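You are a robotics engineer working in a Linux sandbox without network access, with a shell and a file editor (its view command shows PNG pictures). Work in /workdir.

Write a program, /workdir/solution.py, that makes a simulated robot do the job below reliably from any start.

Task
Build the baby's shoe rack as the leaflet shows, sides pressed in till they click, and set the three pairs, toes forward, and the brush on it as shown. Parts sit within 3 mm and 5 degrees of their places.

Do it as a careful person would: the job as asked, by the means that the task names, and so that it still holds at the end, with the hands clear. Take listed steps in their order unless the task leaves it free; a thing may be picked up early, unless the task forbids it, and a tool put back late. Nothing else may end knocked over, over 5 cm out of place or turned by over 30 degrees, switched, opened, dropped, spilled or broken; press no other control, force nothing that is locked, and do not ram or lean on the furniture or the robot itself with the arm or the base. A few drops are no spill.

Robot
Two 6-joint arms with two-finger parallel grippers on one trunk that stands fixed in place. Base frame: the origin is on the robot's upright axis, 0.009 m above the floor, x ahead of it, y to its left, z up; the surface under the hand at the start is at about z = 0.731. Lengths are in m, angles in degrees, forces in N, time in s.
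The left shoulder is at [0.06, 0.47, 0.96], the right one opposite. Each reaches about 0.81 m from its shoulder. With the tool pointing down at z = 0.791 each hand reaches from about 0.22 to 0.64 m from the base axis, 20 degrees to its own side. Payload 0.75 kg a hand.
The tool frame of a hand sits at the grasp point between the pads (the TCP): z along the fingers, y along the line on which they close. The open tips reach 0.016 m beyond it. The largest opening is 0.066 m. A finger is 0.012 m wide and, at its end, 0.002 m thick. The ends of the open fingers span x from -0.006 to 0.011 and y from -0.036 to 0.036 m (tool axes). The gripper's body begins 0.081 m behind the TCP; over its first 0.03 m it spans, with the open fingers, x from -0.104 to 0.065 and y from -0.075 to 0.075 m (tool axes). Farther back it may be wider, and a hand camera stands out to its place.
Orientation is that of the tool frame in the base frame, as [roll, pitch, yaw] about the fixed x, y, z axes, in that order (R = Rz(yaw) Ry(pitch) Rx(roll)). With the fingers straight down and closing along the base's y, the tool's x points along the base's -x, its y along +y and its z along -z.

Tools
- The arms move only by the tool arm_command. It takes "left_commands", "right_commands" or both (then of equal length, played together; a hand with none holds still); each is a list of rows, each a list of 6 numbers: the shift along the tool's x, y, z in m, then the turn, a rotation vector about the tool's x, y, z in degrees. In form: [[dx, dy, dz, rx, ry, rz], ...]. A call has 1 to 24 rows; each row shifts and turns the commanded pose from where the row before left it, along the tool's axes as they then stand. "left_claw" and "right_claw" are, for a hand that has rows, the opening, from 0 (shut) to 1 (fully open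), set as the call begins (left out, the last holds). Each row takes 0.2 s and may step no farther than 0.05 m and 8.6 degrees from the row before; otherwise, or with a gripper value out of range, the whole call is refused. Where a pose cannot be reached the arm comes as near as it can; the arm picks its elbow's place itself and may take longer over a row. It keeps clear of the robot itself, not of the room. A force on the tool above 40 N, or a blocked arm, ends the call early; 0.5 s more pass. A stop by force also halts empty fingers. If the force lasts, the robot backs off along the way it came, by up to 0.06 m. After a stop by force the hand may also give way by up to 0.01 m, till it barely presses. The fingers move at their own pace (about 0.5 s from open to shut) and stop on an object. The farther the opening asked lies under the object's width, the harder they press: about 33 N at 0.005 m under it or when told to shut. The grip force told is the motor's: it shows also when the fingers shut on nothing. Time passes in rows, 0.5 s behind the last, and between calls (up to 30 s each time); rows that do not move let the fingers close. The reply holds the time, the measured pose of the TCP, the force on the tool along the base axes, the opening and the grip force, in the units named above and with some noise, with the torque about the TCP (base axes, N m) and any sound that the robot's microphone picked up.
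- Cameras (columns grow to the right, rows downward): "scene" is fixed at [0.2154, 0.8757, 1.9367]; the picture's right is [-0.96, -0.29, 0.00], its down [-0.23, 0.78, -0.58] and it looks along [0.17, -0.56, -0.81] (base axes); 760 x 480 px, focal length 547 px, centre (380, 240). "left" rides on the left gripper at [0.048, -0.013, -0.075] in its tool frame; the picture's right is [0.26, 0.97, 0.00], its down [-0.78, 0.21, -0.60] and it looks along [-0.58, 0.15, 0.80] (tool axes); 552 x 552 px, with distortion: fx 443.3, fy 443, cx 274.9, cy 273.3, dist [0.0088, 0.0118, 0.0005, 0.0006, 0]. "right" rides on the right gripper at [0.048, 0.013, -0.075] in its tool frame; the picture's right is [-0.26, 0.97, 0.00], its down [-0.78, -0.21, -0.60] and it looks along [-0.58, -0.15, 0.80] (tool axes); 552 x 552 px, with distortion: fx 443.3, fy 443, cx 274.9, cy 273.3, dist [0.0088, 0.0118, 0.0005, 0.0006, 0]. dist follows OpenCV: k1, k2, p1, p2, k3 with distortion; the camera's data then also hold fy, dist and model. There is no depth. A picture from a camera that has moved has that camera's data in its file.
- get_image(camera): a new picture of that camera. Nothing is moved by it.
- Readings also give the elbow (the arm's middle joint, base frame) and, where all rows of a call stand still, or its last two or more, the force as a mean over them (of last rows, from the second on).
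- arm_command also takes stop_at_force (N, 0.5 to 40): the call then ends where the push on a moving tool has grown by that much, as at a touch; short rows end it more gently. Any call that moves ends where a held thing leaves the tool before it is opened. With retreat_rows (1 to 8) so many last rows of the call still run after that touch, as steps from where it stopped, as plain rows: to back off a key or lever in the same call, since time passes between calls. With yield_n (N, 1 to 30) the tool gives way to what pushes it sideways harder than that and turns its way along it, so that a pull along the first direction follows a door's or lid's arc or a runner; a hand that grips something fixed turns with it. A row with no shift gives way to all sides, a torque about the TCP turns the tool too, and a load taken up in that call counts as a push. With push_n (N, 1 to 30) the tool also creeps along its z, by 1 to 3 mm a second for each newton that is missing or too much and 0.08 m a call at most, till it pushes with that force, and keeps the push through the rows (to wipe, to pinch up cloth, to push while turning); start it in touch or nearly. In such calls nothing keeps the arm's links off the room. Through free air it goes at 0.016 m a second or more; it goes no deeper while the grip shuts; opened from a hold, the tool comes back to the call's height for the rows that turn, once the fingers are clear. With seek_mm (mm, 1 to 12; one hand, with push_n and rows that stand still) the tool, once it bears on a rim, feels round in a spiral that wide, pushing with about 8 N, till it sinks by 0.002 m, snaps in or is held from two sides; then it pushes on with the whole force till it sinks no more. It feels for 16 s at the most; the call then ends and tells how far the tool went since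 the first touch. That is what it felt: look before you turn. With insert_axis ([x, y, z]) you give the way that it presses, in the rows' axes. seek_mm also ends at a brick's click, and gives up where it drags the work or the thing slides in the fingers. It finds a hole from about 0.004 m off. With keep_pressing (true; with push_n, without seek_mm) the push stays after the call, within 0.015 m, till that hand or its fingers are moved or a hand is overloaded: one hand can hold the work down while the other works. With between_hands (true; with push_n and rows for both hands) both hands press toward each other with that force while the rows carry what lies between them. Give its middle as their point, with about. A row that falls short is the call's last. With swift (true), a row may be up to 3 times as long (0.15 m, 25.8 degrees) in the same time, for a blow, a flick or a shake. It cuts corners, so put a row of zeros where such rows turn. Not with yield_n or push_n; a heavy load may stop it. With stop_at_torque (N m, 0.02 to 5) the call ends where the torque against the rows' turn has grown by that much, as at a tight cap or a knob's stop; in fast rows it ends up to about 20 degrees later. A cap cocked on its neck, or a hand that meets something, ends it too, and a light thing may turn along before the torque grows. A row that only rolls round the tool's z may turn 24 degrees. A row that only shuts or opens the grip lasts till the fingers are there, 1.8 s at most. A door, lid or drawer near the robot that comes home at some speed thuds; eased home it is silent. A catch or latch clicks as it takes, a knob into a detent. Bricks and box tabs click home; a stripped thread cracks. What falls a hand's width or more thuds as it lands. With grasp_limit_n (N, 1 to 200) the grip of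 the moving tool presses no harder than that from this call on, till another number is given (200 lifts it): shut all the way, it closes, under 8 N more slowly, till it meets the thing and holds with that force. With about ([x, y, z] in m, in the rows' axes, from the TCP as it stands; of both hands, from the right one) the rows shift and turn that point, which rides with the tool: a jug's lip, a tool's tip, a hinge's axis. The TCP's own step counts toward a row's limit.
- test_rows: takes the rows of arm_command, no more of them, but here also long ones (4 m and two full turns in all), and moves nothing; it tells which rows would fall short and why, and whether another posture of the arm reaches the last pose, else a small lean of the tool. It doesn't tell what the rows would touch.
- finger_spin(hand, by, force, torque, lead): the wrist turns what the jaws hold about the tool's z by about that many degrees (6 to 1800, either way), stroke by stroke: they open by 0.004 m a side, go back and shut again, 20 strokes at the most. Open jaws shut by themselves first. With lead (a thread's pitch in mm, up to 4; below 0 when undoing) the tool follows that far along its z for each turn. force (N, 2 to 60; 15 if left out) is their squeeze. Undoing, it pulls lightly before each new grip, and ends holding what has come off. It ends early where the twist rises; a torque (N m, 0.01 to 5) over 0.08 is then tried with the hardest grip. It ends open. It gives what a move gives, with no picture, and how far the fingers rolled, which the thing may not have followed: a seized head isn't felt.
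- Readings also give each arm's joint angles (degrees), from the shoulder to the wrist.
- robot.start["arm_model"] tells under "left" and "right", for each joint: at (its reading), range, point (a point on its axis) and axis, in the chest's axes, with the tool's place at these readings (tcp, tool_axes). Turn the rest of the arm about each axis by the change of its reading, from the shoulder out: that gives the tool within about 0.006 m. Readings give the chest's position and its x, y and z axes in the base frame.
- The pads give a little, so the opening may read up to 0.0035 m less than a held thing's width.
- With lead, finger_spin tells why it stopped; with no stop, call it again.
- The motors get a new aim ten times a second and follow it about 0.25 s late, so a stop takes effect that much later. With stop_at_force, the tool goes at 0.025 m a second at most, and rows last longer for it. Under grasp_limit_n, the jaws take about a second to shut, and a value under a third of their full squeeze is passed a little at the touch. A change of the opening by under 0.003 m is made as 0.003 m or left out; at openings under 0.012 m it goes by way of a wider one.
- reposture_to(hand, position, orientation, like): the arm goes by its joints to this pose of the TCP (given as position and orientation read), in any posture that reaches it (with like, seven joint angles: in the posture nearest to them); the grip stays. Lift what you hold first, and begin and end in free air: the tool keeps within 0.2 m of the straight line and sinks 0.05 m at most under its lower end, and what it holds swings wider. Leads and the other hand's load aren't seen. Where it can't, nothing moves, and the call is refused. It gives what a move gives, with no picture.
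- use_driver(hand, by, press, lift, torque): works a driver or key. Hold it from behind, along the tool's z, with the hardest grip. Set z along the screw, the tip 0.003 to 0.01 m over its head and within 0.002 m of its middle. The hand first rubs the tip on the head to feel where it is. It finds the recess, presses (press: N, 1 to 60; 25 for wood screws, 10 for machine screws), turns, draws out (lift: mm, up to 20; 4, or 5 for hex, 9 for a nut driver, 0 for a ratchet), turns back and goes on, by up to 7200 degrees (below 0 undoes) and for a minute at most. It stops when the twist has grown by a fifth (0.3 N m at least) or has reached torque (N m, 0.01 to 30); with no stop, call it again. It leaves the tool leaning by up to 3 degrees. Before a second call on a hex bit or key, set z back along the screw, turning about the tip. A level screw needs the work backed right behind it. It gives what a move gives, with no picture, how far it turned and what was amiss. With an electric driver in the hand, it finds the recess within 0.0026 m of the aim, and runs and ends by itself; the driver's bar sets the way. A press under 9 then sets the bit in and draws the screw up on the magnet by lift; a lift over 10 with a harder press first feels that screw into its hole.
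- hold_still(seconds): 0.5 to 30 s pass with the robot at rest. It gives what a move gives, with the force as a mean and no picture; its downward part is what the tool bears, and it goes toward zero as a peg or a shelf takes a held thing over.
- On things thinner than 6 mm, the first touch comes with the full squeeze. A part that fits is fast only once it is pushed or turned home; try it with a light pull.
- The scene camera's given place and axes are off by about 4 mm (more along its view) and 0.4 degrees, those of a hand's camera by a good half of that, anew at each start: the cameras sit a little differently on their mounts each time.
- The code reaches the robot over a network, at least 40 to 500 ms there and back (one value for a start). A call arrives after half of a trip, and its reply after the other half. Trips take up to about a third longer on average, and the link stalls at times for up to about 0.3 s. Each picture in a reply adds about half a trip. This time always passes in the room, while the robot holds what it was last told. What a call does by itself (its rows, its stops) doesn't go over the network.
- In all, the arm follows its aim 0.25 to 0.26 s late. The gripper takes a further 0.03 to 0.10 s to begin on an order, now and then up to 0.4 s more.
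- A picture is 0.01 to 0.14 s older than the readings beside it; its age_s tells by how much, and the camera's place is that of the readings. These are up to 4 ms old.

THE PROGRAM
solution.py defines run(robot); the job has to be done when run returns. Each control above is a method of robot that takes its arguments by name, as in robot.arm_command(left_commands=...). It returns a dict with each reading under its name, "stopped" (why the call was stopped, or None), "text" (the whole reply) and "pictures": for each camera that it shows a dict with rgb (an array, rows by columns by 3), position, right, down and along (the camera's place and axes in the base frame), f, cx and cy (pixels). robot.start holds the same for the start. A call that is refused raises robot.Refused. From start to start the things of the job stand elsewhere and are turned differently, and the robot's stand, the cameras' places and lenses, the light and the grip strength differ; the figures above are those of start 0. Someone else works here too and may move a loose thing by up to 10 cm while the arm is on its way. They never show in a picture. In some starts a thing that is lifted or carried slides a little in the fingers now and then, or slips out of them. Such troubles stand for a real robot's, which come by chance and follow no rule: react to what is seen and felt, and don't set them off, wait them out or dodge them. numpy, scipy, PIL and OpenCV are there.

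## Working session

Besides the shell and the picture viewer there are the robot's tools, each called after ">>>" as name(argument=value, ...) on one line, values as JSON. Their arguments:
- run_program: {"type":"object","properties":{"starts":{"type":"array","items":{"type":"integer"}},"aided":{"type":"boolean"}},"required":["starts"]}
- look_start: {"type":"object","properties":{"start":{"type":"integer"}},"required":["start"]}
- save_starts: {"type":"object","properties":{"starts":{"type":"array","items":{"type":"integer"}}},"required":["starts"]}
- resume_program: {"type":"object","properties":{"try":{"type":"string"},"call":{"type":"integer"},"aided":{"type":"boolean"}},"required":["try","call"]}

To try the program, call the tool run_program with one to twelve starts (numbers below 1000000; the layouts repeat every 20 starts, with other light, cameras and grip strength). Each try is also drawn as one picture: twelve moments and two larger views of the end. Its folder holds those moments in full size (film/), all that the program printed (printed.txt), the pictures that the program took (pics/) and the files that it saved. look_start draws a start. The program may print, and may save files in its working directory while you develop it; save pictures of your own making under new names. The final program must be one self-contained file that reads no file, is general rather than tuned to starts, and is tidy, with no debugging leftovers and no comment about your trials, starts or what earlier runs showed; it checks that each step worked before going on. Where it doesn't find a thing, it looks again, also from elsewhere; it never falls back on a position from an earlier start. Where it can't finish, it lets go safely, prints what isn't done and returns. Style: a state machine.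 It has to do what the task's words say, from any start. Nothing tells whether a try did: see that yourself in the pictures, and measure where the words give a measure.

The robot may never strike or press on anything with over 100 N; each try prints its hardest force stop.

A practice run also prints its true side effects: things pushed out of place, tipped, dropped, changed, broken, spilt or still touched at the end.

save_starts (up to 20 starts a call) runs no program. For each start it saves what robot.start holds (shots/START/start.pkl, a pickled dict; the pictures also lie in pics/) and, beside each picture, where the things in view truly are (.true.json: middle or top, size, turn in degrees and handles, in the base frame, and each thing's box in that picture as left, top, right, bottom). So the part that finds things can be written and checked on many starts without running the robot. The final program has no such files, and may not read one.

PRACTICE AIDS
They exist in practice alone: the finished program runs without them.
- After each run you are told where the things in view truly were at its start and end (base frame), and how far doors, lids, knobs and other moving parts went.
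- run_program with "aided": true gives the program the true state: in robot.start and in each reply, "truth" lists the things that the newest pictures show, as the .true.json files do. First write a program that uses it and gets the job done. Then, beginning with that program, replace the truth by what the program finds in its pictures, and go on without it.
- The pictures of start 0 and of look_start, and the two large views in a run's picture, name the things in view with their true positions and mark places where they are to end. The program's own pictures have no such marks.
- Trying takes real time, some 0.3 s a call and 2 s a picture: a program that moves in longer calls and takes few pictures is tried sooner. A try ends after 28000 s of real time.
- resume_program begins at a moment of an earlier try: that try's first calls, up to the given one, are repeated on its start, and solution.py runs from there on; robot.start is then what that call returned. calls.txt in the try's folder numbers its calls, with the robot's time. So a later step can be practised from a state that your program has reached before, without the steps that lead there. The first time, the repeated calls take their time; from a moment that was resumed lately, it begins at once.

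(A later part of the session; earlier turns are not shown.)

```bash
cd /workdir; grep -vE ' view |in hand|home' runs/019_start6/notes.txt | cut -c1-170; grep home runs/019_start6/notes.txt | cut -d' ' -f4- | tr '\n' ';'
```

```text
[399] == pick t=0 cpu=2 slat 8 left lean-0 roll-8 at[0. 0. 6.] cost 2.78 from [228. 307. -0.] SLOT [ -0. -46. 30.]
[408] take hover miss [ 0.65 -0.15 -0.08] at grasp [ 0.55 -0.07 1.23 0.38 0.24 -0.23] [ 0.06 -0.62 0.74]
[409] closed 15.20 of 16.52
[418] inspected [ 1.15 -0.9 4.87 0.56 -0.64 -0.08] 0.42
[426] over [[ 0.72 -0.72 -0.05] [ 0.7 -0.54 0.66]]
[430] lowered 2.21 [ 1.6 0.29 2.21 0.23 -0.38 0.02] [-0.29 0.44 3.8 ]
[435] PLACED slat [ 1.87 0.73 -0.28 1.88 -0.07 -0.09] 0.52
[435] == pick t=929 cpu=4 rail 11 left lean40 roll0 at[ 0. 0. 22.] cost 1.78 from [488. 365. 0.] SLOT [ 0. 116. 85.]
[445] take hover miss [-0.12 0.47 0.37] at grasp [ 1.03 -2.14 -0.83 0.36 0.15 0.16] [-1.59 -0.04 0.94]
[446] closed 15.20 of 16.00
[454] inspected [ 0.31 1.27 -0.97 2.71 -0.04 -0.18] 0.37
[462] over [[-1.45 0.41 0.56] [-1.4 -0.21 0.38]]
[470] over [[-0.53 -0.26 0.82] [-0.45 -1.26 0.95]]
[478] over [[ 0.68 -2.99 -3.2 ] [ 0.74 -3.79 -4.37]]
[481] lowered 0.38 [-0.7 0.53 0.38 0.03 -0.06 0.13] [0.56 0.46 1.72]
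[486] PLACED rail [-0.14 -0.75 -0.55 -1.93 0.18 -0.1 ] 0.48
[486] == pick t=1010 cpu=7 rail 12 left lean-0 roll-8 at[ 0. -0. 21.] cost 2.77 from [333. 291. 0.] SLOT [ -0. -14. 30.]
[497] take hover miss [-0.71 0.57 -0.11] at grasp [-0.54 1.1 -0.74 -0.08 0.15 0.1 ] [ 0.24 -0.29 1.06]
[498] closed 15.20 of 16.56
[507] inspected [-1.4 -2.31 1.13 -6.35 0.53 0.09] 0.37
[515] over [[-1.11 -2.56 -1.1 ] [-1.19 -1.34 -0.43]]
[523] over [[-0.33 -0.67 -4.01] [-0.34 -0.46 -3.07]]
[531] over [[-1.77 -5.61 -2.77] [-1.84 -4.54 -3.74]]
[535] lower 0.75 1.92 h 7.67 [-1.4 3.95 7.66 0.21 -0.19 -0.27] [-2.66 2.37 8.51]
[536] lower 1.50 2.17 h 7.58 [-1.39 3.73 7.58 0.21 -0.09 -0.27] [-1.98 2.14 8.57]
[537] lower 2.25 2.08 h 7.36 [-1.55 3.57 7.36 0.21 -0.2 -0.36] [-5.65 5.73 7.91]
[538] lower 3.00 1.86 h 7.19 [-1.52 3.23 7.19 0.21 0. -0.38] [-4.21 3.51 6.84]
[538] lowered 7.19 [-1.52 3.23 7.19 0.21 0. -0.38] [-4.21 3.51 6.84]
[538] TROUBLE insert the rail doesn't go in
[540] == carry t=1117 cpu=9 rail 12 left lean-1 roll-1 at[ 1. 0. 20.] cost 6.28 from [422. 23. 76.] to [513. 410. 0.]
[549] over [[-1.6 -0.52 -0.02] [-1.54 -0.53 -0.76]]
[551] lowered 0.19 [-1.37 0.85 0.19 0.08 0.11 -0.15] [-1.22 0.4 3.72]
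[556] LEFT rail [-2.81 1.2 -0.01 0.01 0. -0.34] 0.89
[556] == pick t=1142 cpu=10 rail 12 left lean-0 roll-8 at[ 0. -0. 21.] cost 2.79 from [511. 412. -0.] SLOT [ -0. -14. 30.]
[565] take hover miss [ 0.62 0.6 -1.17] at grasp [-0.95 0.47 0.32 -0.08 -0.08 0.03] [ 0.6 -0.07 0.98]
[566] closed 15.20 of 16.56
[576] inspected [-0.56 -1.59 1.73 -6.76 -0.2 0.04] 0.32
[584] over [[-1.72 0.85 -1.28] [-1.6 -0.69 -0.01]]
[592] over [[ 1.45 -2.31 -1.02] [ 1.4 -1.55 -2.3 ]]
[600] over [[-0.8 -3.13 -3.12] [-0.75 -3.66 -1.57]]
[604] lower 0.75 2.82 h 7.43 [-0.46 0.84 7.43 -0.04 0.02 0.15] [-3.78 4.15 1.43]
[605] lower 1.50 1.93 h 6.78 [-0.15 0.76 6.78 -0.23 0.12 0.13] [-1.75 1.76 2.91]
[606] lower 2.25 1.28 h 6.23 [-0.17 1.15 6.23 -0.13 -0.07 0.24] [-3.06 3.04 4.27]
[607] lower 3.00 0.73 h 5.19 [-0.53 1.07 5.19 -0.33 0.13 0.12] [-5.19 5.4 3.91]
[607] lowered 5.19 [-0.53 1.07 5.19 -0.33 0.13 0.12] [-5.19 5.4 3.91]
[607] TROUBLE insert the rail doesn't go in
[609] == carry t=1243 cpu=12 rail 12 left lean0 roll-1 at[-0. -0. 20.] cost 6.30 from [426. 21. 87.] to [503. 457. 0.]
[618] over [[-0.44 0.11 -0.62] [-0.46 0. -1.42]]
[619] lowered 0.02 [ 0.31 0.24 0.02 0.17 -0.09 -0.1 ] [ 0.1 0.11 -0.06]
[624] LEFT rail [ 0.83 -1.1 0. 0. -0. -0.12] 0.80
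[624] == pick t=1266 cpu=13 rail 12 left lean-0 roll-8 at[ 0. -0. 21.] cost 2.79 from [504. 458. 0.] SLOT [ -0. -14. 30.]
[633] take hover miss [-0.64 0.39 -0.94] at grasp [ 0.15 0.19 0.34 0.14 -0.06 0.09] [0.18 0.19 0.58]
[634] closed 15.20 of 16.56
[643] inspected [ 0.61 -1.84 1.73 -5.72 0.11 0.13] 0.39
[651] over [[-1.59 1.43 -0.17] [-1.58 1.17 0.21]]
[659] over [[-1.63 -0.97 -5.42] [-1.66 -0.55 -5.92]]
[667] over [[-1.93 -3.99 -3.01] [-1.93 -3.8 -1.15]]
[671] lower 0.75 3.77 h 8.80 [-3.02 0.31 8.79 -0.2 0.54 -0. ] [-4.28 4.21 0.37]
[672] lower 1.50 3.30 h 8.63 [-3.64 0.39 8.62 -0.2 0.74 -0.11] [-3.26 4.49 0.56]
[673] lower 2.25 3.13 h 8.31 [-3.56 0.5 8.31 -0.2 0.64 -0.21] [-1.98 2.08 0.91]
[674] lower 3.00 2.81 h 8.01 [-3.03 0.26 8.01 -0.3 0.54 -0.21] [-4.76 5.23 0.62]
[674] lowered 8.01 [-3.03 0.26 8.01 -0.3 0.54 -0.21] [-4.76 5.23 0.62]
[674] TROUBLE insert the rail doesn't go in
[676] == carry t=1366 cpu=15 rail 12 left lean-1 roll-1 at[-1. -0. 19.] cost 6.28 from [425. 22. 82.] to [500. 326. 0.]
[686] over [[ 2.01 -0.7 -0.28] [ 1.06 -1. -0.57]]
[688] lowered 0.27 [ 0.76 1.33 0.27 -0.1 0.12 -0.25] [-1.46 1. 5.3 ]
[693] LEFT rail [ 2.09 2.26 -0.02 -0. 0.05 -0.18] 0.73
[693] == pick t=1396 cpu=16 rail 12 left lean-0 roll-8 at[ 0. -0. 21.] cost 2.78 from [499. 324. -0.] SLOT [ -0. -14. 30.]
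[705] take hover miss [-0.51 -0.36 -1.01] at grasp [-0.62 0.77 1.05 -0.23 -0.11 0.02] [0.13 0.09 0.77]
[706] closed 15.20 of 16.56
[715] inspected [-2.28 0.02 2.69 -2.16 0.48 0. ] 0.44
[723] over [[-1.49 -3.17 -2.16] [-1.55 -2.25 -1.37]]
[731] over [[-1.81 -2.17 -5.79] [-1.86 -1.41 -4.45]]
[739] over [[-0.6 -2.45 -0.22] [-0.67 -1.44 0.53]]
[742] lowered 0.73 [-0.51 1.02 0.73 0.25 -0.09 -0.09] [-0.33 0.34 -0.28]
[747] PLACED rail [-0.57 -0.42 -0.91 -0.45 0.21 -0.07] 0.80
[747] == pick t=1488 cpu=18 shoe 16 right lean20 roll0 at[ 0. 12. 11.] cost 0.81 from [ 633. -265. -0.] SLOT [-74. -76. 46.]
[761] take hover miss [-1.59 0.65 -1.6 ] at grasp [-5.33 -2.5 3.32 0. -0.87 -0.04] [-2.23 -0.48 0.75]
[762] closed 26.60 of 28.50
[775] inspected [ 2.17 2.56 5.18 -0.27 -2.09 1.86] 0.58
[783] over [[ 5.25 -1.84 -5.37] [ 0.47 -0.55 -0.33]]
[791] over [[-0.41 0.26 2.15] [-0.29 0.21 0.62]]
[795] lowered -0.86 [ 0.77 0.31 -0.84 -0.07 -0.05 -0.18] [-0.62 -0.91 0.35]
[800] LEFT shoe [-1.36 1.78 -1.29 -0.14 2.39 -2.44] 0.45
[800] == pick t=1586 cpu=21 shoe 16 left lean-0 roll0 at[ 0. 12. 11.] cost 0.00 from [357. 85. 45.] SLOT [-74. -76. 46.]
[812] take hover miss [ 0.52 -0.42 -1.71] at grasp [-0.95 -1.35 0.01 -0.49 0.16 -0.1 ] [0.33 0.21 0.77]
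[813] closed 24.40 of 28.50
[825] inspected [ 0.41 -0.1 1.07 -1.04 -3.23 -0.14] 1.44
[833] over [[-4.52 11.53 -5.21] [ 0.35 9.79 -3.06]]
[841] over [[ -3.14 -1.4 -11.44] [ -0.7 -2.54 -3.53]]
[849] over [[0.19 0.15 0.25] [0.11 0.18 0.34]]
[853] lowered -1.22 [-1.55 -0.11 -1.23 0.09 0.07 0.02] [ 0.12 -0.42 0.4 ]
[858] LEFT shoe [-2.71 -6.11 -2.69 1.16 2.71 -0.08] 0.63
[858] == pick t=1685 cpu=24 shoe 16 left lean-0 roll0 at[ 0. 12. 11.] cost 0.00 from [349. 85. 43.] SLOT [-74. -76. 46.]
[868] take hover miss [-0.23 -0.67 0.71] at grasp [ 0.66 -0.55 -0.57 0.11 -0.23 -0.04] [-0.29 -0.05 0.8 ]
[869] closed 24.80 of 28.50
[884] inspected [-0.5 5.66 -7.11 2.85 -8.23 -1.51] 2.52
[891] over [[-0.52 3.33 -7.51] [ 1.45 2.38 0.03]]
[896] over [[-0.09 0.15 0.17] [ 0.36 0. 0.52]]
[900] lowered -2.36 [-0.58 -0.24 -2.35 -0.12 -0.03 -0.2 ] [-0.52 0.37 0.26]
[907] LEFT shoe [ 2.45 -7.55 -1.45 -0.47 3.33 4.83] 0.47
[907] == pick t=1770 cpu=27 shoe 16 left lean-0 roll0 at[ 0. 12. 11.] cost 0.00 from [348. 80. 45.] SLOT [-74. -76. 46.]
[919] take hover miss [-0.32 0.9 -1.74] at grasp [-0.05 0.73 -0.08 0.01 0.29 -0.02] [ 0.11 -0.1 0.55]
[920] closed 24.40 of 28.50
[933] inspected [-2.52 3.3 -4.35 3.37 -8.12 -0.78] 1.22
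[941] over [[ 1.75 0.83 -2.86] [-0.52 1.45 1.16]]
[948] over [[-0.36 0.18 0.49] [ 1.9 -0.57 0.5 ]]
[955] over [[-0.14 -0.06 0.96] [ 0.5 -0.26 1.22]]
[959] lowered -2.03 [-0.15 0.35 -2.03 -0.02 -0.19 0.25] [ 0.23 -0.12 0.64]
[964] LEFT shoe [ 0.4 -1.44 -3.8 1.12 3.8 1.32] 0.82
[964] == pick t=1862 cpu=29 shoe 16 left lean-0 roll0 at[ 0. 12. 11.] cost 0.00 from [354. 83. 42.] SLOT [-74. -76. 46.]
[975] take hover miss [ 0.61 -0.46 2.16] at grasp [-0.26 -0.39 -0.91 0.13 0.23 0.19] [-0.02 -0.31 0.69]
[976] closed 24.40 of 28.50
[988] inspected [ -2.26 6.94 -11.07 6.87 1.54 -1.23] 0.68
[994] over [[-0.2 -0.38 0.06] [-0.39 -0.32 -0.19]]
[997] lowered 0.40 [0.04 0.45 0.41 0.01 0.36 0.17] [-0.25 0.53 0.49]
[1002] LEFT shoe [ 3.14 -5.5 0.6 -1.83 0.38 -0.05] 0.52
[1002] == pick t=1922 cpu=32 shoe 16 left lean-0 roll0 at[ 0. 12. 11.] cost 0.00 from [350. 80. 47.] SLOT [-74. -76. 46.]
[1012] take hover miss [-0.11 0.33 -2.75] at grasp [-0.8 -0.42 2.15 -0.27 0.33 0.19] [ 0.06 -0.06 0.77]
[1013] closed 24.40 of 28.50
[1028] inspected [ -2.57 12.07 -10.21 4.53 -2.39 -1.52] 1.63
[1036] over [[ 4.63 -13.74 13.85] [ 0.22 -12.76 5.64]]
[1043] over [[-0.97 -0.76 -2.23] [-0.45 -0.95 -0.57]]
[1046] lowered 0.45 [ 0.1 -1.2 0.43 0.09 0.06 0.1 ] [ 0.15 -0.07 0.29]
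[1051] LEFT shoe [ 0.75 0.89 -0.51 -0.62 1.23 -2.34] 0.43
[1051] == pick t=2009 cpu=34 shoe 16 left lean-0 roll0 at[ 0. 12. 11.] cost 0.00 from [356. 83. 45.] SLOT [-74. -76. 46.]
[1062] take hover miss [ 0.16 1.05 -1.37] at grasp [-0.74 0.42 1.61 -0.18 -0.05 -0.04] [ 0.36 -0.2 0.17]
[1063] closed 24.40 of 28.50
[1077] inspected [-1.09 -1.6 0.85 -1.37 -1.08 0.6 ] 1.31
[1085] over [[-0.16 -1.4 -0.34] [ 0.1 -1.48 -0.84]]
[1089] lowered -1.10 [-0.44 -0.46 -1.08 -0.1 -0.16 -0.18] [0.14 0.08 2.49]
[1094] PLACED shoe [ 0.97 -0.6 -0.68 -0.71 0.9 -0.34] 0.41
[1094] == pick t=2085 cpu=37 shoe 15 right lean-20 roll0 at[ 0. 12. 11.] cost 0.44 from [ 680. -376. -0.] SLOT [-26. -76. 46.]
[1103] take hover miss [-0.02 -0.57 -0.23] at grasp [ 0.04 -0.07 0.23 -0.03 0.16 0.59] [0.41 0.11 0.9 ]
[1104] closed 24.40 of 28.50
[1117] inspected [-1.28 1.04 0.62 -0.26 3.91 -2.65] 0.57
[1125] over [[ 5.28 -3.38 -2.83] [-0.73 -1.64 -3.9 ]]
[1130] over [[-2.47 -0.01 0.96] [-1.61 -0.3 -0.04]]
[1138] over [[-0.19 -0.86 -0.93] [-0.53 -0.75 -1.21]]
[1142] lowered 1.31 [-1.02 0.46 1.29 0.12 0.24 -0.04] [-0.58 -0.66 3.04]
[1147] LEFT shoe [-0.78 1.91 -1.15 -1.25 -0.2 0.51] 0.36
[1147] == pick t=2183 cpu=39 shoe 15 left lean-0 roll0 at[ 0. 12. 11.] cost 0.00 from [364. 37. 45.] SLOT [-26. -76. 46.]
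[1157] take hover miss [-0.01 -0.83 0.32] at grasp [ 0.91 0.18 0.33 -0.03 0.28 -0.02] [-0.03 -0.08 0.75]
[1158] closed 24.40 of 28.50
[1171] inspected [-0.93 1.05 -0.18 0.65 -2.1 0.25] 0.45
[1179] over [[-0.59 -0.79 -1.76] [-0.64 -0.78 -0.91]]
[1182] lowered -0.73 [ 0.64 -0.42 -0.68 -0.24 -0.03 0.03] [ 0.21 -0.37 0.13]
[1187] LEFT shoe [ 1.99 -0.26 -1.74 -0.17 -1.69 0.3 ] 0.59
[1187] == pick t=2253 cpu=41 shoe 15 left lean-0 roll0 at[ 0. 12. 11.] cost 0.00 from [363. 34. 44.] SLOT [-26. -76. 46.]
[1200] take hover miss [ 0.91 1.32 -1.13] at grasp [-1.1 1.36 0.54 0.02 -0.06 -0.27] [ 0.24 -0.5 0.74]
[1201] closed 24.40 of 28.50
[1215] inspected [-3.14 -0.71 0.3 0.13 2.06 -0.57] 0.88
[1222] over [[-2.22 1.84 -3.9 ] [-0.48 1.17 0.36]]
[1228] over [[ 1.9 -0.77 -0.28] [ 0.18 -0.24 1.31]]
[1236] over [[ 0.63 -1.43 -1.05] [-0.5 -1.08 -2.05]]
[1239] lowered -1.70 [-1.28 -0.64 -1.69 0.02 0.15 -0.21] [-0.54 1.13 1.59]
[1244] LEFT shoe [-0.7 -2.04 -1.45 -0.43 -0.77 1.23] 0.50
[1244] == pick t=2350 cpu=44 shoe 15 left lean-0 roll0 at[ 0. 12. 11.] cost 0.01 from [360. 37. 45.] SLOT [-26. -76. 46.]
[1256] take hover miss [0.95 0.52 0.16] at grasp [ 1.48 -1.37 1.49 0.31 -0.4 0.14] [0.07 0.1 0.65]
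[1257] closed 24.40 of 28.50
[1267] inspected [-0.64 -1.21 1.23 -0.52 -3.34 -0.52] 0.78
[1273] over [[ 1.02 -1.08 -0.33] [-0.83 -0.51 1.28]]
[1277] lowered 0.83 [ 0.58 -1.71 0.77 0.26 -0.08 -0.03] [ 0.17 -0.4 0.44]
[1282] LEFT shoe [ 1.79 -3.09 -1.94 -0.1 -0.53 -1.01] 0.46
[1282] == pick t=2412 cpu=46 shoe 15 left lean-0 roll0 at[ 0. 12. 11.] cost 0.00 from [360. 34. 44.] SLOT [-26. -76. 46.]
[1293] take hover miss [ 0.87 -0.6 -0.11] at grasp [-1.34 -0.1 -0. -0.5 0.24 0.15] [ 0.38 -0.07 0.79]
[1294] closed 24.10 of 28.50
[1309] inspected [-0.21 -0.66 0.45 0.28 -3.03 0.08] 0.73
[1317] over [[-1.59 -1.08 -2.03] [-2.67 -0.74 -2.62]]
[1325] over [[-2.94 -0.18 0.57] [-2.79 -0.23 -0.23]]
[1333] over [[-2.88 -0.82 0.39] [-2.6 -0.92 -0.53]]
[1336] lowered -0.50 [-1.38 -0.62 -0.47 -0.12 0.16 0.24] [-0.53 0.34 3.04]
[1341] LEFT shoe [-1.47 -1.03 -1.85 0.11 -2.09 1.4 ] 0.86
[1341] == pick t=2523 cpu=53 shoe 15 left lean-0 roll0 at[ 0. 12. 11.] cost 0.60 from [361. 38. 44.] SLOT [-26. -76. 46.]
[1353] take hover miss [-0.4 0.19 -1.13] at grasp [-0.3 -0.22 1.25 -0.3 0.02 0.04] [ 0.42 -0.55 0.44]
[1354] closed 24.80 of 28.50
[1363] inspected [-1.08 -0.75 0.7 0.17 0.68 0.32] 0.38
[1368] over [[ 0.08 0.14 0.2 ] [ 0.19 0.11 -0.12]]
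[1371] lowered 0.65 [-0.35 -0.24 0.75 -0.43 -0.13 0. ] [ 0.03 -0.39 0.23]
[1376] PLACED shoe [-0.4 0.55 -1.13 -0.78 -1. -0.29] 0.44
[1376] == pick t=2577 cpu=55 shoe 14 right lean-0 roll0 at[ 0. 12. 11.] cost 0.00 from [ 353. -268. -0.] SLOT [ 26. -76. 46.]
[1387] take hover miss [ 0.88 -0.26 1.46] at grasp [ 0.92 0.12 -0.41 0.05 0.04 -0.41] [0.7 0.27 0.86]
[1388] closed 24.40 of 28.50
[1404] inspected [ 2.69 6.21 -6.44 -0.42 1.3 -0.53] 0.97
[1412] over [[ 1.93 -1.02 -4.3 ] [ 1.61 -0.92 -4.59]]
[1420] over [[-1.27 1.14 1.19] [-1.22 1.13 0.55]]
[1425] over [[-0.82 0.2 -1.35] [-0.51 0.1 -1.44]]
[1430] lowered 0.15 [-0.19 1.44 0.14 0.08 0.05 -0.07] [0.57 0.34 0.29]
[1437] LEFT shoe [-2.51 -2.99 -1.64 -0.9 0.75 -1.26] 0.43
[1437] == pick t=2692 cpu=59 shoe 14 right lean-0 roll0 at[ 0. 12. 11.] cost 0.00 from [367. -13. 44.] SLOT [ 26. -76. 46.]
[1447] take hover miss [-0.62 -0.49 -2.23] at grasp [ 0.29 -0.33 0.22 -0.07 0.15 -0.26] [0.66 0.69 0.3 ]
[1448] closed 24.10 of 28.50
[1459] inspected [ 1.42 -0.13 0.15 -1.06 0.58 -0.57] 0.83
[1467] over [[-0.05 -0.02 -3.13] [ 1.39 -0.51 -1.88]]
[1475] over [[ 0.56 0.79 3.03] [-0.37 1.09 3.88]]
[1483] over [[-0.62 1.39 2.2 ] [ 0.41 1.05 1.82]]
[1487] lowered 0.04 [-1.4 -0.01 -0.03 0.35 -0. 0.19] [0.7 0.35 0.78]
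[1492] LEFT shoe [-3.54 -0.42 -0.62 -0.95 -0.36 0.34] 0.45
[1492] == pick t=2785 cpu=61 shoe 14 right lean-0 roll0 at[ 0. 12. 11.] cost 0.00 from [370. -12. 45.] SLOT [ 26. -76. 46.]
[1502] take hover miss [ 0.19 0.24 -0.34] at grasp [ 0.05 0.42 -0.22 0.04 -0.16 -0.51] [0.68 0.09 0.86]
[1503] closed 24.40 of 28.50
[1516] inspected [ 3.63 2.86 -3.23 -0.63 2.85 -2.61] 1.17
[1522] over [[-0.98 -2.13 1.67] [-4.23 -1.14 2.93]]
[1530] over [[-1.77 0.34 0.2 ] [-1.59 0.28 0.34]]
[1538] over [[ 0.47 -0.21 -1.54] [ 0.19 -0.12 -1.79]]
[1542] lowered 0.16 [-0.09 -0.37 0.19 -0.18 -0.15 -0.08] [ 0.12 -0.41 0.62]
[1547] LEFT shoe [-0.99 -3.26 -1.72 0.09 -0.38 -1.32] 0.62
[1547] == pick t=2872 cpu=64 shoe 14 right lean-0 roll0 at[ 0. 12. 11.] cost 0.00 from [367. -15. 44.] SLOT [ 26. -76. 46.]
[1557] take hover miss [-0.36 0.99 -1.02] at grasp [-0.39 1.68 -1.44 -0.36 -0.35 -0.11] [0.41 0.31 0.97]
[1558] closed 24.40 of 28.50
[1572] inspected [ 3.76 -0.53 -0.15 -0.67 -1.26 0.96] 1.19
[1577] over [[ 0.69 0.29 -0.86] [ 0.28 0.42 -0.68]]
[1582] lowered -0.46 [-0.54 1.73 -0.6 0.62 -0.02 0.04] [0.62 0.17 0.38]
[1587] LEFT shoe [-3.34 3.05 -1.2 -0.31 -0.77 -0.43] 0.69
[1587] == pick t=2939 cpu=67 shoe 14 right lean-0 roll0 at[ 0. 12. 11.] cost 0.00 from [373. -11. 45.] SLOT [ 26. -76. 46.]
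[1600] take hover miss [ 0.66 1.66 -0.14] at grasp [-1.03 1.21 -0.19 -0.1 -0.06 -0.18] [0.5 0.59 0.84]
[1601] closed 24.10 of 28.50
[1607] inspected [ 1.84 6.64 -11.48 7.56 0.04 0.57] 1.23
[1614] over [[ 0.39 -5.44 16.88] [ 0.25 -6.31 3.43]]
< truncated lines 221-327 >
... closed 24.40 of 28.50
[2243] inspected [ 1.57 0.55 0.2 -1.52 -4.89 -0.81] 1.28
[2251] over [[-2.47 -3.11 -7.06] [-3.79 -2.7 -8.4 ]]
[2259] over [[ 0.43 -1.81 -1.49] [ 0.2 -1.74 -1.91]]
[2267] over [[-1.74 -1.56 -4.27] [-1.96 -1.49 -5.33]]
[2269] lowered -0.77 [-1.15 0.03 -0.73 -0.26 0.4 0.18] [-1.09 0.59 7.38]
[2274] LEFT shoe [-1.87 -0.27 -1.41 -0.1 1. 0.12] 0.43
[2274] == pick t=4092 cpu=103 shoe 17 left lean10 roll0 at[ 0. 12. 11.] cost 0.11 from [483. 106. 100.] SLOT [-74. 54. 101.]
[2285] take hover miss [ 0.04 0.27 -0.4 ] at grasp [-0.49 -0.98 1.12 -0.5 0.03 0.08] [ 0.04 -0.11 0.61]
[2286] closed 24.80 of 28.50
[2300] inspected [ 0.23 -0.26 1.24 -1.26 -1.39 1.28] 0.44
[2307] over [[-0.27 -0.27 0.19] [ 0.3 -0.46 0.19]]
[2312] lowered -0.19 [-0.55 0.03 -0.19 0.02 -0.42 0.06] [-0.09 0.18 1.32]
[2317] PLACED shoe [-0.96 0.1 -0.94 0.08 2.48 -0.8 ] 0.45
[2317] == pick t=4163 cpu=106 shoe 18 right lean-40 roll0 at[ 0. 12. 11.] cost 2.47 from [ 480. -289. -0.] SLOT [-26. 54. 101.]
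[2329] take hover miss [ 0.12 -0.47 -1.28] at grasp [-0.19 0.01 0.82 -0.19 0.2 -0.04] [-2.97 -1.89 0.84]
[2330] closed 25.90 of 28.50
[2337] TROUBLE insert the right arm can't reach
[2338] == carry t=4212 cpu=107 shoe 18 right lean-34 roll-7 at[-2. 6. 15.] cost 5.94 from [496. 56. 156.] to [ 558. -341. 0.]
[2346] over [[-1.07 -0.14 0.37] [-0.99 -0.42 0.41]]
[2348] lowered -0.42 [-1.89 -0.49 -0.45 0.13 0.53 0.06] [-2.32 -1.44 1.12]
[2353] LEFT shoe [-3.32 -8.48 0.02 0. -0.01 -0.19] 0.71
[2353] == pick t=4233 cpu=107 shoe 18 right lean-40 roll0 at[ 0. 12. 11.] cost 2.44 from [ 554. -332. 0.] SLOT [-26. 54. 101.]
[2364] take hover miss [-0.25 -0.67 0.58] at grasp [-0.15 -0.42 -0.99 -0.22 0.25 0.22] [-2.23 -1.13 1.37]
[2365] closed 25.20 of 28.50
[2367] TROUBLE carry the right arm can't reach
[2368] == carry t=4260 cpu=108 shoe 18 right lean-34 roll0 at[-2. 5. 18.] cost 5.00 from [ 557. -340. 52.] to [492. 29. 101.]
[2377] over [[-0.23 -0.96 -1.84] [-0.19 -0.98 -1.89]]
[2379] lower 0.75 0.01 h 0.29 [ 0.01 -0.19 0.28 0.05 0.03 -0.14] [ 2.97 4.62 -0.21]
[2379] lowered 0.29 [ 0.01 -0.19 0.28 0.05 0.03 -0.14] [ 2.97 4.62 -0.21]
[2384] LEFT shoe [ -2.12 -15.41 -0.03 -0.01 0. -0.83] 1.21
[2384] == pick t=4286 cpu=109 shoe 18 left lean30 roll0 at[ 0. 12. 11.] cost 1.00 from [476. 29. 101.] SLOT [-26. 54. 101.]
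[2395] take hover miss [-0.75 0.13 1.06] at grasp [ 0.47 -0.89 -0.99 -0.07 0.08 -0.22] [ 0.27 -0.44 0.85]
[2396] closed 24.40 of 28.50
[2408] inspected [ 0.2 0.11 -2.25 -1.71 -4.44 1.15] 0.63
[2415] over [[-2.22 -3.33 -0.69] [-2.62 -3.28 -4.68]]
[2423] over [[-0.18 0.18 3.81] [-1. 0.4 1.01]]
[2430] over [[ 1.38 -0.14 -0.01] [-0.18 0.34 -1.16]]
[2434] lower 0.75 -1.50 h 2.50 [ 0.53 2.23 2.38 0.46 -0.19 -0.01] [-1.16 1.74 -0.01]
[2434] lowered 2.50 [ 0.53 2.23 2.38 0.46 -0.19 -0.01] [-1.16 1.74 -0.01]
[2439] LEFT shoe [ 4.36 5.11 0.54 1.57 -1.48 -0.62] 0.47
[2439] == pick t=4388 cpu=112 shoe 18 left lean-30 roll0 at[ 0. 12. 11.] cost 1.00 from [497. 53. 102.] SLOT [-26. 54. 101.]
[2451] take hover miss [ 0.09 -0.49 1.26] at grasp [-2.7 0.21 1.09 0.86 -0.18 1.45] [ 0.61 -0.39 1.1 ]
[2452] closed 24.10 of 28.50
[2465] inspected [-0.08 -0.53 -0.79 -3.6 -1.98 2.17] 1.87
[2473] over [[-3.19 1.42 -1.52] [-0.33 0.44 -0.13]]
[2477] over [[ 1.03 -0.04 1.64] [ 0.98 -0.02 2.41]]
[2482] lowered -0.44 [ 0.51 -1.11 -0.4 -0.19 0.02 0.03] [-0.26 -0.31 1.04]
[2487] LEFT shoe [ 0.47 -2.46 -1.5 -0.9 2.78 2. ] 0.51
[2487] == pick t=4467 cpu=114 shoe 18 left lean30 roll0 at[ 0. 12. 11.] cost 1.03 from [489. 56. 99.] SLOT [-26. 54. 101.]
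[2498] take hover miss [0.4 0.18 2.74] at grasp [1.56 0.24 0.01 0.47 0.04 0.14] [ 0.4 -0.69 1.01]
[2499] closed 24.80 of 28.50
[2507] inspected [-2.56 -0.08 -1.25 1.52 1.01 -0.2 ] 0.31
[2515] over [[ 0.92 -1.16 0.86] [ 1.37 -1.3 0.9 ]]
[2521] over [[ 0.1 -0.48 -0.01] [ 0.38 -0.57 -0.42]]
[2525] lowered -0.76 [-0.11 1.12 -0.74 -0.05 0.03 0.22] [ 0.25 -0.43 0.9 ]
[2530] LEFT shoe [ 2.28 0.98 -0.93 0.26 -0.46 -0.4 ] 0.40
[2530] == pick t=4536 cpu=116 shoe 18 left lean-30 roll0 at[ 0. 12. 11.] cost 1.00 from [492. 54. 100.] SLOT [-26. 54. 101.]
[2541] take hover miss [0.4 0.59 0.97] at grasp [-1.91 0.95 -0.13 1.64 -0.14 1.31] [-0.16 -0.43 0.96]
[2542] closed 24.40 of 28.50
[2554] inspected [-0.9 11.13 -9.1 4.19 1.39 0.04] 0.37
[2562] over [[ -1.61 -10.91 12.44] [ 0.19 -11.9 3.61]]
[2569] over [[ 1.46 1.03 0.82] [-0.05 1.5 2.01]]
[2577] over [[-0.32 2.18 -1.58] [ 0.35 1.96 -0.58]]
[2581] lowered -0.37 [-0.55 0.46 -0.38 0.07 0.17 0.06] [ 0.47 -0.48 1.11]
[2586] LEFT shoe [ 0.9 1.73 -1.1 -0.68 0.84 2.48] 0.47
[2586] == pick t=4628 cpu=119 shoe 18 left lean30 roll0 at[ 0. 12. 11.] cost 1.00 from [493. 56. 100.] SLOT [-26. 54. 101.]
[2600] take hover miss [ 0.31 0.14 -2.29] at grasp [ 1.64 0.63 -0.92 0.04 -0.12 -0.21] [ 0.27 -0.33 1.04]
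[2601] closed 24.40 of 28.50
[2609] inspected [-3.06 -0.11 -2.76 1.34 3.6 -1.31] 0.33
[2617] over [[0.3 0.42 2.25] [0.27 0.43 2.21]]
[2622] lowered -0.15 [-0.01 0.54 -0.13 -0.1 -0.04 -0.12] [ 0.2 -0.47 0.6 ]
[2627] LEFT shoe [ 3.83 0.03 -1.44 -0.3 -0.85 -0.25] 0.45
[2627] == pick t=4696 cpu=121 shoe 18 left lean-30 roll0 at[ 0. 12. 11.] cost 1.00 from [492. 53. 100.] SLOT [-26. 54. 101.]
[2641] take hover miss [-1.45 0.43 -3.47] at grasp [-0.78 0.1 -1.46 -0.16 -0.07 0.07] [ 0.16 -0.34 0.79]
[2642] closed 24.40 of 28.50
[2653] inspected [-1.79 0.42 -1.81 -0.72 -3.08 -0.29] 0.54
[2661] over [[ 1.57 -1.33 -0.57] [ 1.76 -1.4 -0.29]]
[2669] over [[-0.87 -0.45 1.7 ] [-0.21 -0.67 1.58]]
[2673] lowered 0.64 [ 0.53 0.35 0.64 -0. -0.11 0.26] [-0.12 -0.28 0.21]
[2678] LEFT shoe [ 2.07 -0.21 -1.06 -0.55 -0.66 2.91] 0.57
[2678] == pick t=4786 cpu=123 shoe 18 left lean-30 roll0 at[ 0. 12. 11.] cost 1.00 from [491. 54. 100.] SLOT [-26. 54. 101.]
[2689] take hover miss [ 0.1 -0.77 1.03] at grasp [-0.2 -0.23 -2.27 0.31 -0.04 -0.01] [-0.04 -0.22 0.97]
[2690] closed 24.40 of 28.50
[2703] inspected [-1.45 0.32 -2.25 -1.07 -2.68 -2. ] 2.09
[2711] over [[1.4 0.43 0.14] [1.33 0.44 1.38]]
[2716] lowered -0.69 [ 0.29 -0. -0.69 -0.01 -0.1 -0.06] [-0.09 0.28 1.25]
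[2721] PLACED shoe [ 0.63 -0.21 -1.8 -0.93 -0.1 0.94] 0.40
[2721] == pick t=4858 cpu=126 brush 19 right lean30 roll0 at[ 0. 0. 18.] cost 1.00 from [ 664. -154. -0.] SLOT [ 50. 52. 101.]
[2732] take hover miss [ 0.38 0.13 -1.16] at grasp [-2.52 -0.87 0.68 -0.06 -0.12 -0.07] [-2.25 -1.14 0.78]
[2733] closed 20.70 of 22.00
[2744] inspected [-0.59 -3.59 2.53 -0.39 2.02 0.16] 0.35
[2752] over [[ 1.76 1.27 -1.3 ] [ 1.66 1.29 -1.39]]
[2760] over [[ 0.95 -1.74 -1.7 ] [ 0.49 -1.64 -0.93]]
[2765] over [[ 0.77 0.37 -0.61] [ 0.53 0.43 -0.64]]
[2766] lowered -1.35 [ 0.31 -0.45 -1.34 -0.2 0.08 0.03] [-0.57 0.03 1.13]
[2771] LEFT brush [-0.68 1.27 -1.66 0.26 2.34 0.13] 0.33
[2771] == pick t=4952 cpu=128 brush 19 right lean20 roll0 at[ 0. 0. 18.] cost 0.88 from [500. -20. 99.] SLOT [ 50. 52. 101.]
[2781] take hover miss [0.62 0.11 1.03] at grasp [ 1.44 -0.33 -1.69 0.1 0.13 -0.16] [0.97 0.5 0.83]
[2782] closed 20.70 of 22.00
[2790] inspected [-0.21 -2.16 3.16 -0.51 1.14 0.04] 0.38
[2796] over [[ 0.72 -0.36 -0.57] [ 0.67 -0.35 -0.33]]
[2797] lowered -0.22 [-0.42 0.59 -0.22 0.11 0.17 0.05] [0.77 0.43 0.88]
[2802] LEFT brush [-1.39 2.67 -1.67 0.01 1.86 -0. ] 0.36
[2802] == pick t=4998 cpu=130 brush 19 right lean20 roll0 at[ 0. 0. 18.] cost 0.76 from [499. -21. 99.] SLOT [ 50. 52. 101.]
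[2815] take hover miss [3.16 1.76 2.32] at grasp [ 1.02 -0.53 0.07 0.05 0.12 -0.02] [0.78 0.89 0.78]
[2816] closed 20.70 of 22.00
[2824] inspected [ 0.1 1.05 -0.61 0.23 0.73 0.24] 0.36
[2832] over [[-0.45 -0.07 -0.18] [-0.65 -0.03 -0.29]]
[2833] lowered -0.38 [ 1.57 -0.34 -0.39 -0.22 0.04 0.11] [0.33 0.65 0.58]
[2838] LEFT brush [ 1.52 -0.8 -1.82 -0.09 1.26 -0.26] 0.41
[2838] == pick t=5054 cpu=132 brush 19 right lean20 roll0 at[ 0. 0. 18.] cost 0.86 from [502. -17. 99.] SLOT [ 50. 52. 101.]
[2851] take hover miss [-0.21 -0.79 -1.66] at grasp [-0.02 0.27 0.31 -0.02 0.08 -0.22] [0.63 0.61 0.76]
[2852] closed 20.70 of 22.00
[2860] inspected [-0.16 0.24 0.14 0.14 1.15 0.25] 0.34
[2868] over [[-0.06 -0.33 -0.43] [-0.32 -0.28 -0.74]]
[2869] lowered -0.70 [ 2.06 1.1 -0.7 -0.07 -0.08 0.04] [0.75 0.37 0.61]
[2874] LEFT brush [ 2. 0.67 -1.86 -0.09 1.88 -0.06] 0.36
[2874] == pick t=5108 cpu=135 brush 19 right lean20 roll0 at[ 0. 0. 18.] cost 0.88 from [500. -17. 99.] SLOT [ 50. 52. 101.]
[2886] take hover miss [-0.65 0.58 1.99] at grasp [-0.24 -0.49 -2.21 0.17 0.47 -0.21] [0.7 0.68 1.13]
[2887] closed 20.70 of 22.00
[2895] inspected [ 0.53 -1.16 -1.32 0.12 -0.51 0.02] 0.45
[2903] over [[-0.04 1.36 0.3 ] [-0.42 1.45 -0.04]]
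[2904] lowered -0.57 [ 2.09 -0.88 -0.57 0.05 -0.18 0. ] [-2.19 -1.86 -0.24]
[2909] LEFT brush [ 1.62 -0.9 -1.37 0.06 -0.27 0.05] 0.47
[2909] == pick t=5162 cpu=137 brush 19 right lean20 roll0 at[ 0. 0. 18.] cost 0.74 from [502. -17. 100.] SLOT [ 50. 52. 101.]
[2920] take hover miss [0.82 0.44 2.27] at grasp [ 0.86 -0.41 -1.18 -0.52 -0.15 -0.18] [0.47 0.44 0.47]
[2921] closed 20.70 of 22.00
[2929] inspected [-0.69 0.48 -1.44 0.16 2.35 0.32] 0.33
[2937] over [[ 1.09 -0.71 -0.78] [ 1. -0.69 -0.54]]
[2938] lowered -1.12 [-0.7 0.36 -1.12 0.14 -0.2 0.07] [-1.15 -0.92 1.43]
[2943] PLACED brush [-0.97 0.33 -1.64 0.05 1.45 0.34] 0.39
[2943] == review t=5215
[2951] review shoe True 3.31 [ 2.61 -0.64 -1.28 -0.44 -2.83 -1.36]
[2951] review shoe True 1.45 [-0.32 -0.79 -1.08 -0.49 0.28 -0.95]
[2951] review shoe True 1.70 [-0.12 0.66 -1.34 -0.41 -1.28 -0.46]
[2951] review shoe True 2.01 [ 1.7 -0.4 -1.1 -0.34 -0.17 -0.04]
[2951] review shoe True 2.08 [-1.41 -0.58 -1.4 -0.44 2.46 -0.55]
[2951] review shoe True 2.30 [ 1.7 0.19 -1.61 -0.63 -1.19 1.33]
[2951] review brush True 1.73 [ 0.62 -0.19 -1.64 0.85 -0.13 -179.75]
[2951] == pick t=5228 cpu=141 shoe 13 right lean-0 roll0 at[ 0. 12. 11.] cost 0.00 from [378. -65. 45.] SLOT [ 74. -76. 46.]
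[2964] take hover miss [ 0.79 -0.64 -1.12] at grasp [-1.34 -0.28 -0.59 -0.04 0.22 0.08] [0.59 0.46 0.87]
[2965] closed 24.40 of 28.50
[2975] inspected [ 1.09 -1.27 0.18 0.71 0.55 1.18] 0.51
[2983] over [[ 1.7 -0.22 0.49] [ 0.79 0.05 -1.08]]
[2988] over [[-0.25 -0.47 0.42] [-0.16 -0.5 -0.47]]
[2991] lowered 0.23 [-1.2 1.3 0.25 -0.12 -0.06 -0.09] [-0.11 -0.08 0.45]
[2996] LEFT shoe [-3.72 1.39 -0.8 -0.7 -0.51 -0.67] 0.43
[2996] == pick t=5302 cpu=144 shoe 13 right lean-0 roll0 at[ 0. 12. 11.] cost 0.16 from [379. -59. 45.] SLOT [ 74. -76. 46.]
[3009] take hover miss [-0.4 0.74 0. ] at grasp [-0.02 -1.48 0.41 0.27 -0.18 -0.22] [0.5 0.31 1.17]
[3010] closed 24.10 of 28.50
[3022] inspected [-0.04 0.17 1.29 -0.89 -2.51 -2.49] 0.55
[3029] over [[ 0.48 -0.49 0.08] [ 0.58 -0.53 -0.76]]
[3032] lowered 0.91 [ 0.41 1.28 0.91 -0.01 -0.27 -0.11] [ 0.4 -0.15 2.58]
[3037] LEFT shoe [ 0.73 2.15 -1.17 -0.68 -1.67 2.25] 0.43
[3037] == pick t=5372 cpu=146 shoe 13 right lean-0 roll0 at[ 0. 12. 11.] cost 0.00 from [380. -63. 45.] SLOT [ 74. -76. 46.]
[3049] take hover miss [0.04 0.02 1.48] at grasp [ 0.28 0.65 -0.99 0.26 0.06 -0.09] [ 0.61 -0.01 1.15]
[3050] closed 24.10 of 28.50
[3058] TROUBLE insert arm_command was refused: row 1 steps farther than a row can; nothing moved
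[3059] == carry t=5410 cpu=148 shoe 13 right lean3 roll-5 at[-2. 10. 12.] cost 0.00 from [373. -62. 87.] SLOT [ 74. -76. 46.]
[3070] inspected [ 0.88 8.57 -12.06 8.03 3.54 2.4 ] 0.90
[3078] over [[0.24 1.88 0.35] [0.59 1.76 0.82]]
[3086] over [[-1.35 -1.08 0.13] [-1.2 -1.12 0.24]]
[3094] over [[-0.46 -0.67 -2.23] [-0.53 -0.65 -1.7 ]]
[3097] lowered -0.99 [-1.03 -1.32 -0.97 -0.16 -0.07 0.33] [ 0.19 -0.13 0.66]
[3102] LEFT shoe [-2.21 -6.37 -4.24 1.04 -0.37 -0.11] 0.77
[3102] == pick t=5477 cpu=150 shoe 13 right lean-0 roll0 at[ 0. 12. 11.] cost 0.24 from [371. -61. 42.] SLOT [ 74. -76. 46.]
[3112] take hover miss [-0.38 0.26 0.37] at grasp [-0.77 -0.16 -0.16 -0.27 -0.1 0. ] [0.36 0.19 0.84]
[3113] closed 24.80 of 28.50
[3121] inspected [-2.6 -0.48 2.75 -0.84 5.81 1.64] 1.32
[3129] over [[ 0.07 -4.05 -5.59] [ 2.69 -4.97 -7.88]]
[3134] over [[ 0.41 4.32 6.89] [-0.78 4.65 9.83]]
[3139] over [[-0.94 1.94 -0.64] [ 1.66 1.05 0.09]]
[3143] lowered 1.64 [-0.55 -0.01 1.64 0.02 0.04 -0.18] [-0.79 -0.37 5.79]
[3148] PLACED shoe [ 1.61 0.99 -1. -0.25 -1.41 0.42] 0.45
[3148] == review t=5551
[3154] review shoe True 2.04 [ 1.83 0.88 -0.98 -0.29 -2.07 0.65]
[3154] review shoe True 1.57 [-0.29 -0.91 -1.12 -0.46 0.4 -1.04]
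[3154] review shoe True 2.07 [-0.46 0.89 -1.36 -0.4 -1.27 -1.09]
[3154] review shoe True 1.79 [ 1.42 -0.29 -1.11 -0.33 -0.11 -0.08]
[3154] review shoe True 2.45 [-0.64 -0.49 -1.41 -0.41 2.47 -1.59]
[3154] review shoe True 2.00 [ 1.27 0.19 -1.61 -0.64 -1.16 0.19]
[3154] review brush True 1.83 [ 0.95 -0.17 -1.73 2.81 0.36 -179.76]
[3154] == finish t=5563
1 0.67 q2 139;5 0.90 q2 55;2 0.50 q2 103;5 1.59 q2 54;5 1.00 q2 54;5 3.43 q2 54;3 0.94 q2 130;5 2.60 q2 40;5 1.76 q2 38;5 5.42 q2 39;3 1.60 q2 92;1 0.98 q2 90;5 1.27 q2 41;5 2.92 q2 40;5 3.41 q2 39;3 0.67 q2 95;1 0.87 q2 102;5 2.25 q2 41;5 3.16 q2 40;5 4.60 q2 38;3 1.68 q2 88;2 0.74 q2 84;5 3.35 q2 47;5 3.47 q2 46;5 2.22 q2 44;5 1.84 q2 68;5 2.88 q2 46;5 1.31 q2 37;2 0.96 q2 74;5 1.84 q2 74;5 0.96 q2 76;5 0.36 q2 73;2 0.76 q2 77;4 0.72 q2 65;2 0.41 q2 62;4 1.18 q2 75;5 1.35 q2 64;4 0.87 q2 59;4 0.55 q2 60;3 1.15 q2 71;3 0.47 q2 75;2 1.16 q2 76;5 0.62 q2 73;4 0.64 q2 73;3 1.21 q2 75;5 1.18 q2 77;1 0.58 q2 56;5 2.11 q2 59;2 0.69 q2 56;5 0.96 q2 56;1 0.97 q2 62;5 1.67 q2 58;5 1.67 q2 64;4 0.81 q2 64;3 0.67 q2 61;5 0.92 q2 55;3 1.09 q2 65;3 0.47 q2 58;2 1.07 q2 62;5 1.85 q2 56;5 2.65 q2 56;5 2.64 q2 56;4 0.63 q2 66;2 0.29 q2 62;3 1.09 q2 118;5 2.73 q2 58;5 1.63 q2 56;2 0.69 q2 56;2 1.19 q2 58;5 1.13 q2 58;5 1.73 q2 58;5 1.95 q2 58;2 0.34 q2 55;3 0.41 q2 54;5 1.66 q2 50;5 0.84 q2 49;2 1.13 q2 59;2 0.58 q2 59;5 1.79 q2 54;4 0.89 q2 48;2 0.56 q2 56;5 1.38 q2 55;5 1.56 q2 56;2 1.09 q2 58;3 0.56 q2 60;5 1.30 q2 58;2 0.39 q2 131;3 0.81 q2 70;5 0.86 q2 68;1 0.90 q2 72;5 1.56 q2 74;5 0.75 q2 72;2 0.77 q2 68;3 0.72 q2 70;4 0.34 q2 68;5 2.05 q2 64;4 0.45 q2 87;2 0.43 q2 86;4 0.90 q2 86;3 1.11 q2 70;5 0.75 q2 61;3 0.30 q2 71;5 1.22 q2 69;4 0.63 q2 73;3 0.83 q2 71;3 0.58 q2 109;4 1.08 q2 57;3 1.01 q2 50;5 0.79 q2 77;5 2.03 q2 70;4 0.85 q2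 70;3 1.15 q2 53;5 1.39 q2 53;5 2.96 q2 52;5 2.57 q2 51;5 2.92 q2 53;5 1.52 q2 52;4 1.30 q2 50;5 5.60 q2 49;5 2.10 q2 48;5 3.10 q2 49;3 0.32 q2 52;4 0.60 q2 54;3 0.71 q2 66;2 1.03 q2 85;3 0.75 q2 93;3 1.66 q2 46;1 0.98 q2 50;4 0.50 q2 52;5 1.10 q2 55;4 0.61 q2 61;3 0.71 q2 56;5 0.60 q2 56;1 0.51 q2 51;2 1.18 q2 51;5 1.41 q2 55;3 0.50 q2 55;2 0.81 q2 54;5 1.53 q2 53;4 0.39 q2 50;5 1.91 q2 50;5 1.01 q2 51;5 1.07 q2 58;5 2.07 q2 54;5 1.17 q2 49;5 1.27 q2 48;3 0.91 q2 53;5 0.52 q2 49;2 0.62 q2 54;5 1.93 q2 66;5 1.54 q2 67;2 0.61 q2 66;2 0.75 q2 47;3 0.27 q2 52;5 3.73 q2 45;5 0.94 q2 51;5 1.05 q2 48;5 0.52 q2 52;4 1.30 q2 46;5 1.87 q2 49;3 1.30 q2 48;5 1.09 q2 54;4 1.11 q2 69;5 1.62 q2 71;2 0.67 q2 70;4 0.84 q2 71;4 0.63 q2 77;3 0.59 q2 69;5 2.38 q2 59;5 1.53 q2 60;5 0.84 q2 60;1 0.48 q2 74;5 0.78 q2 70;2 0.53 q2 72;2 0.38 q2 66;
```

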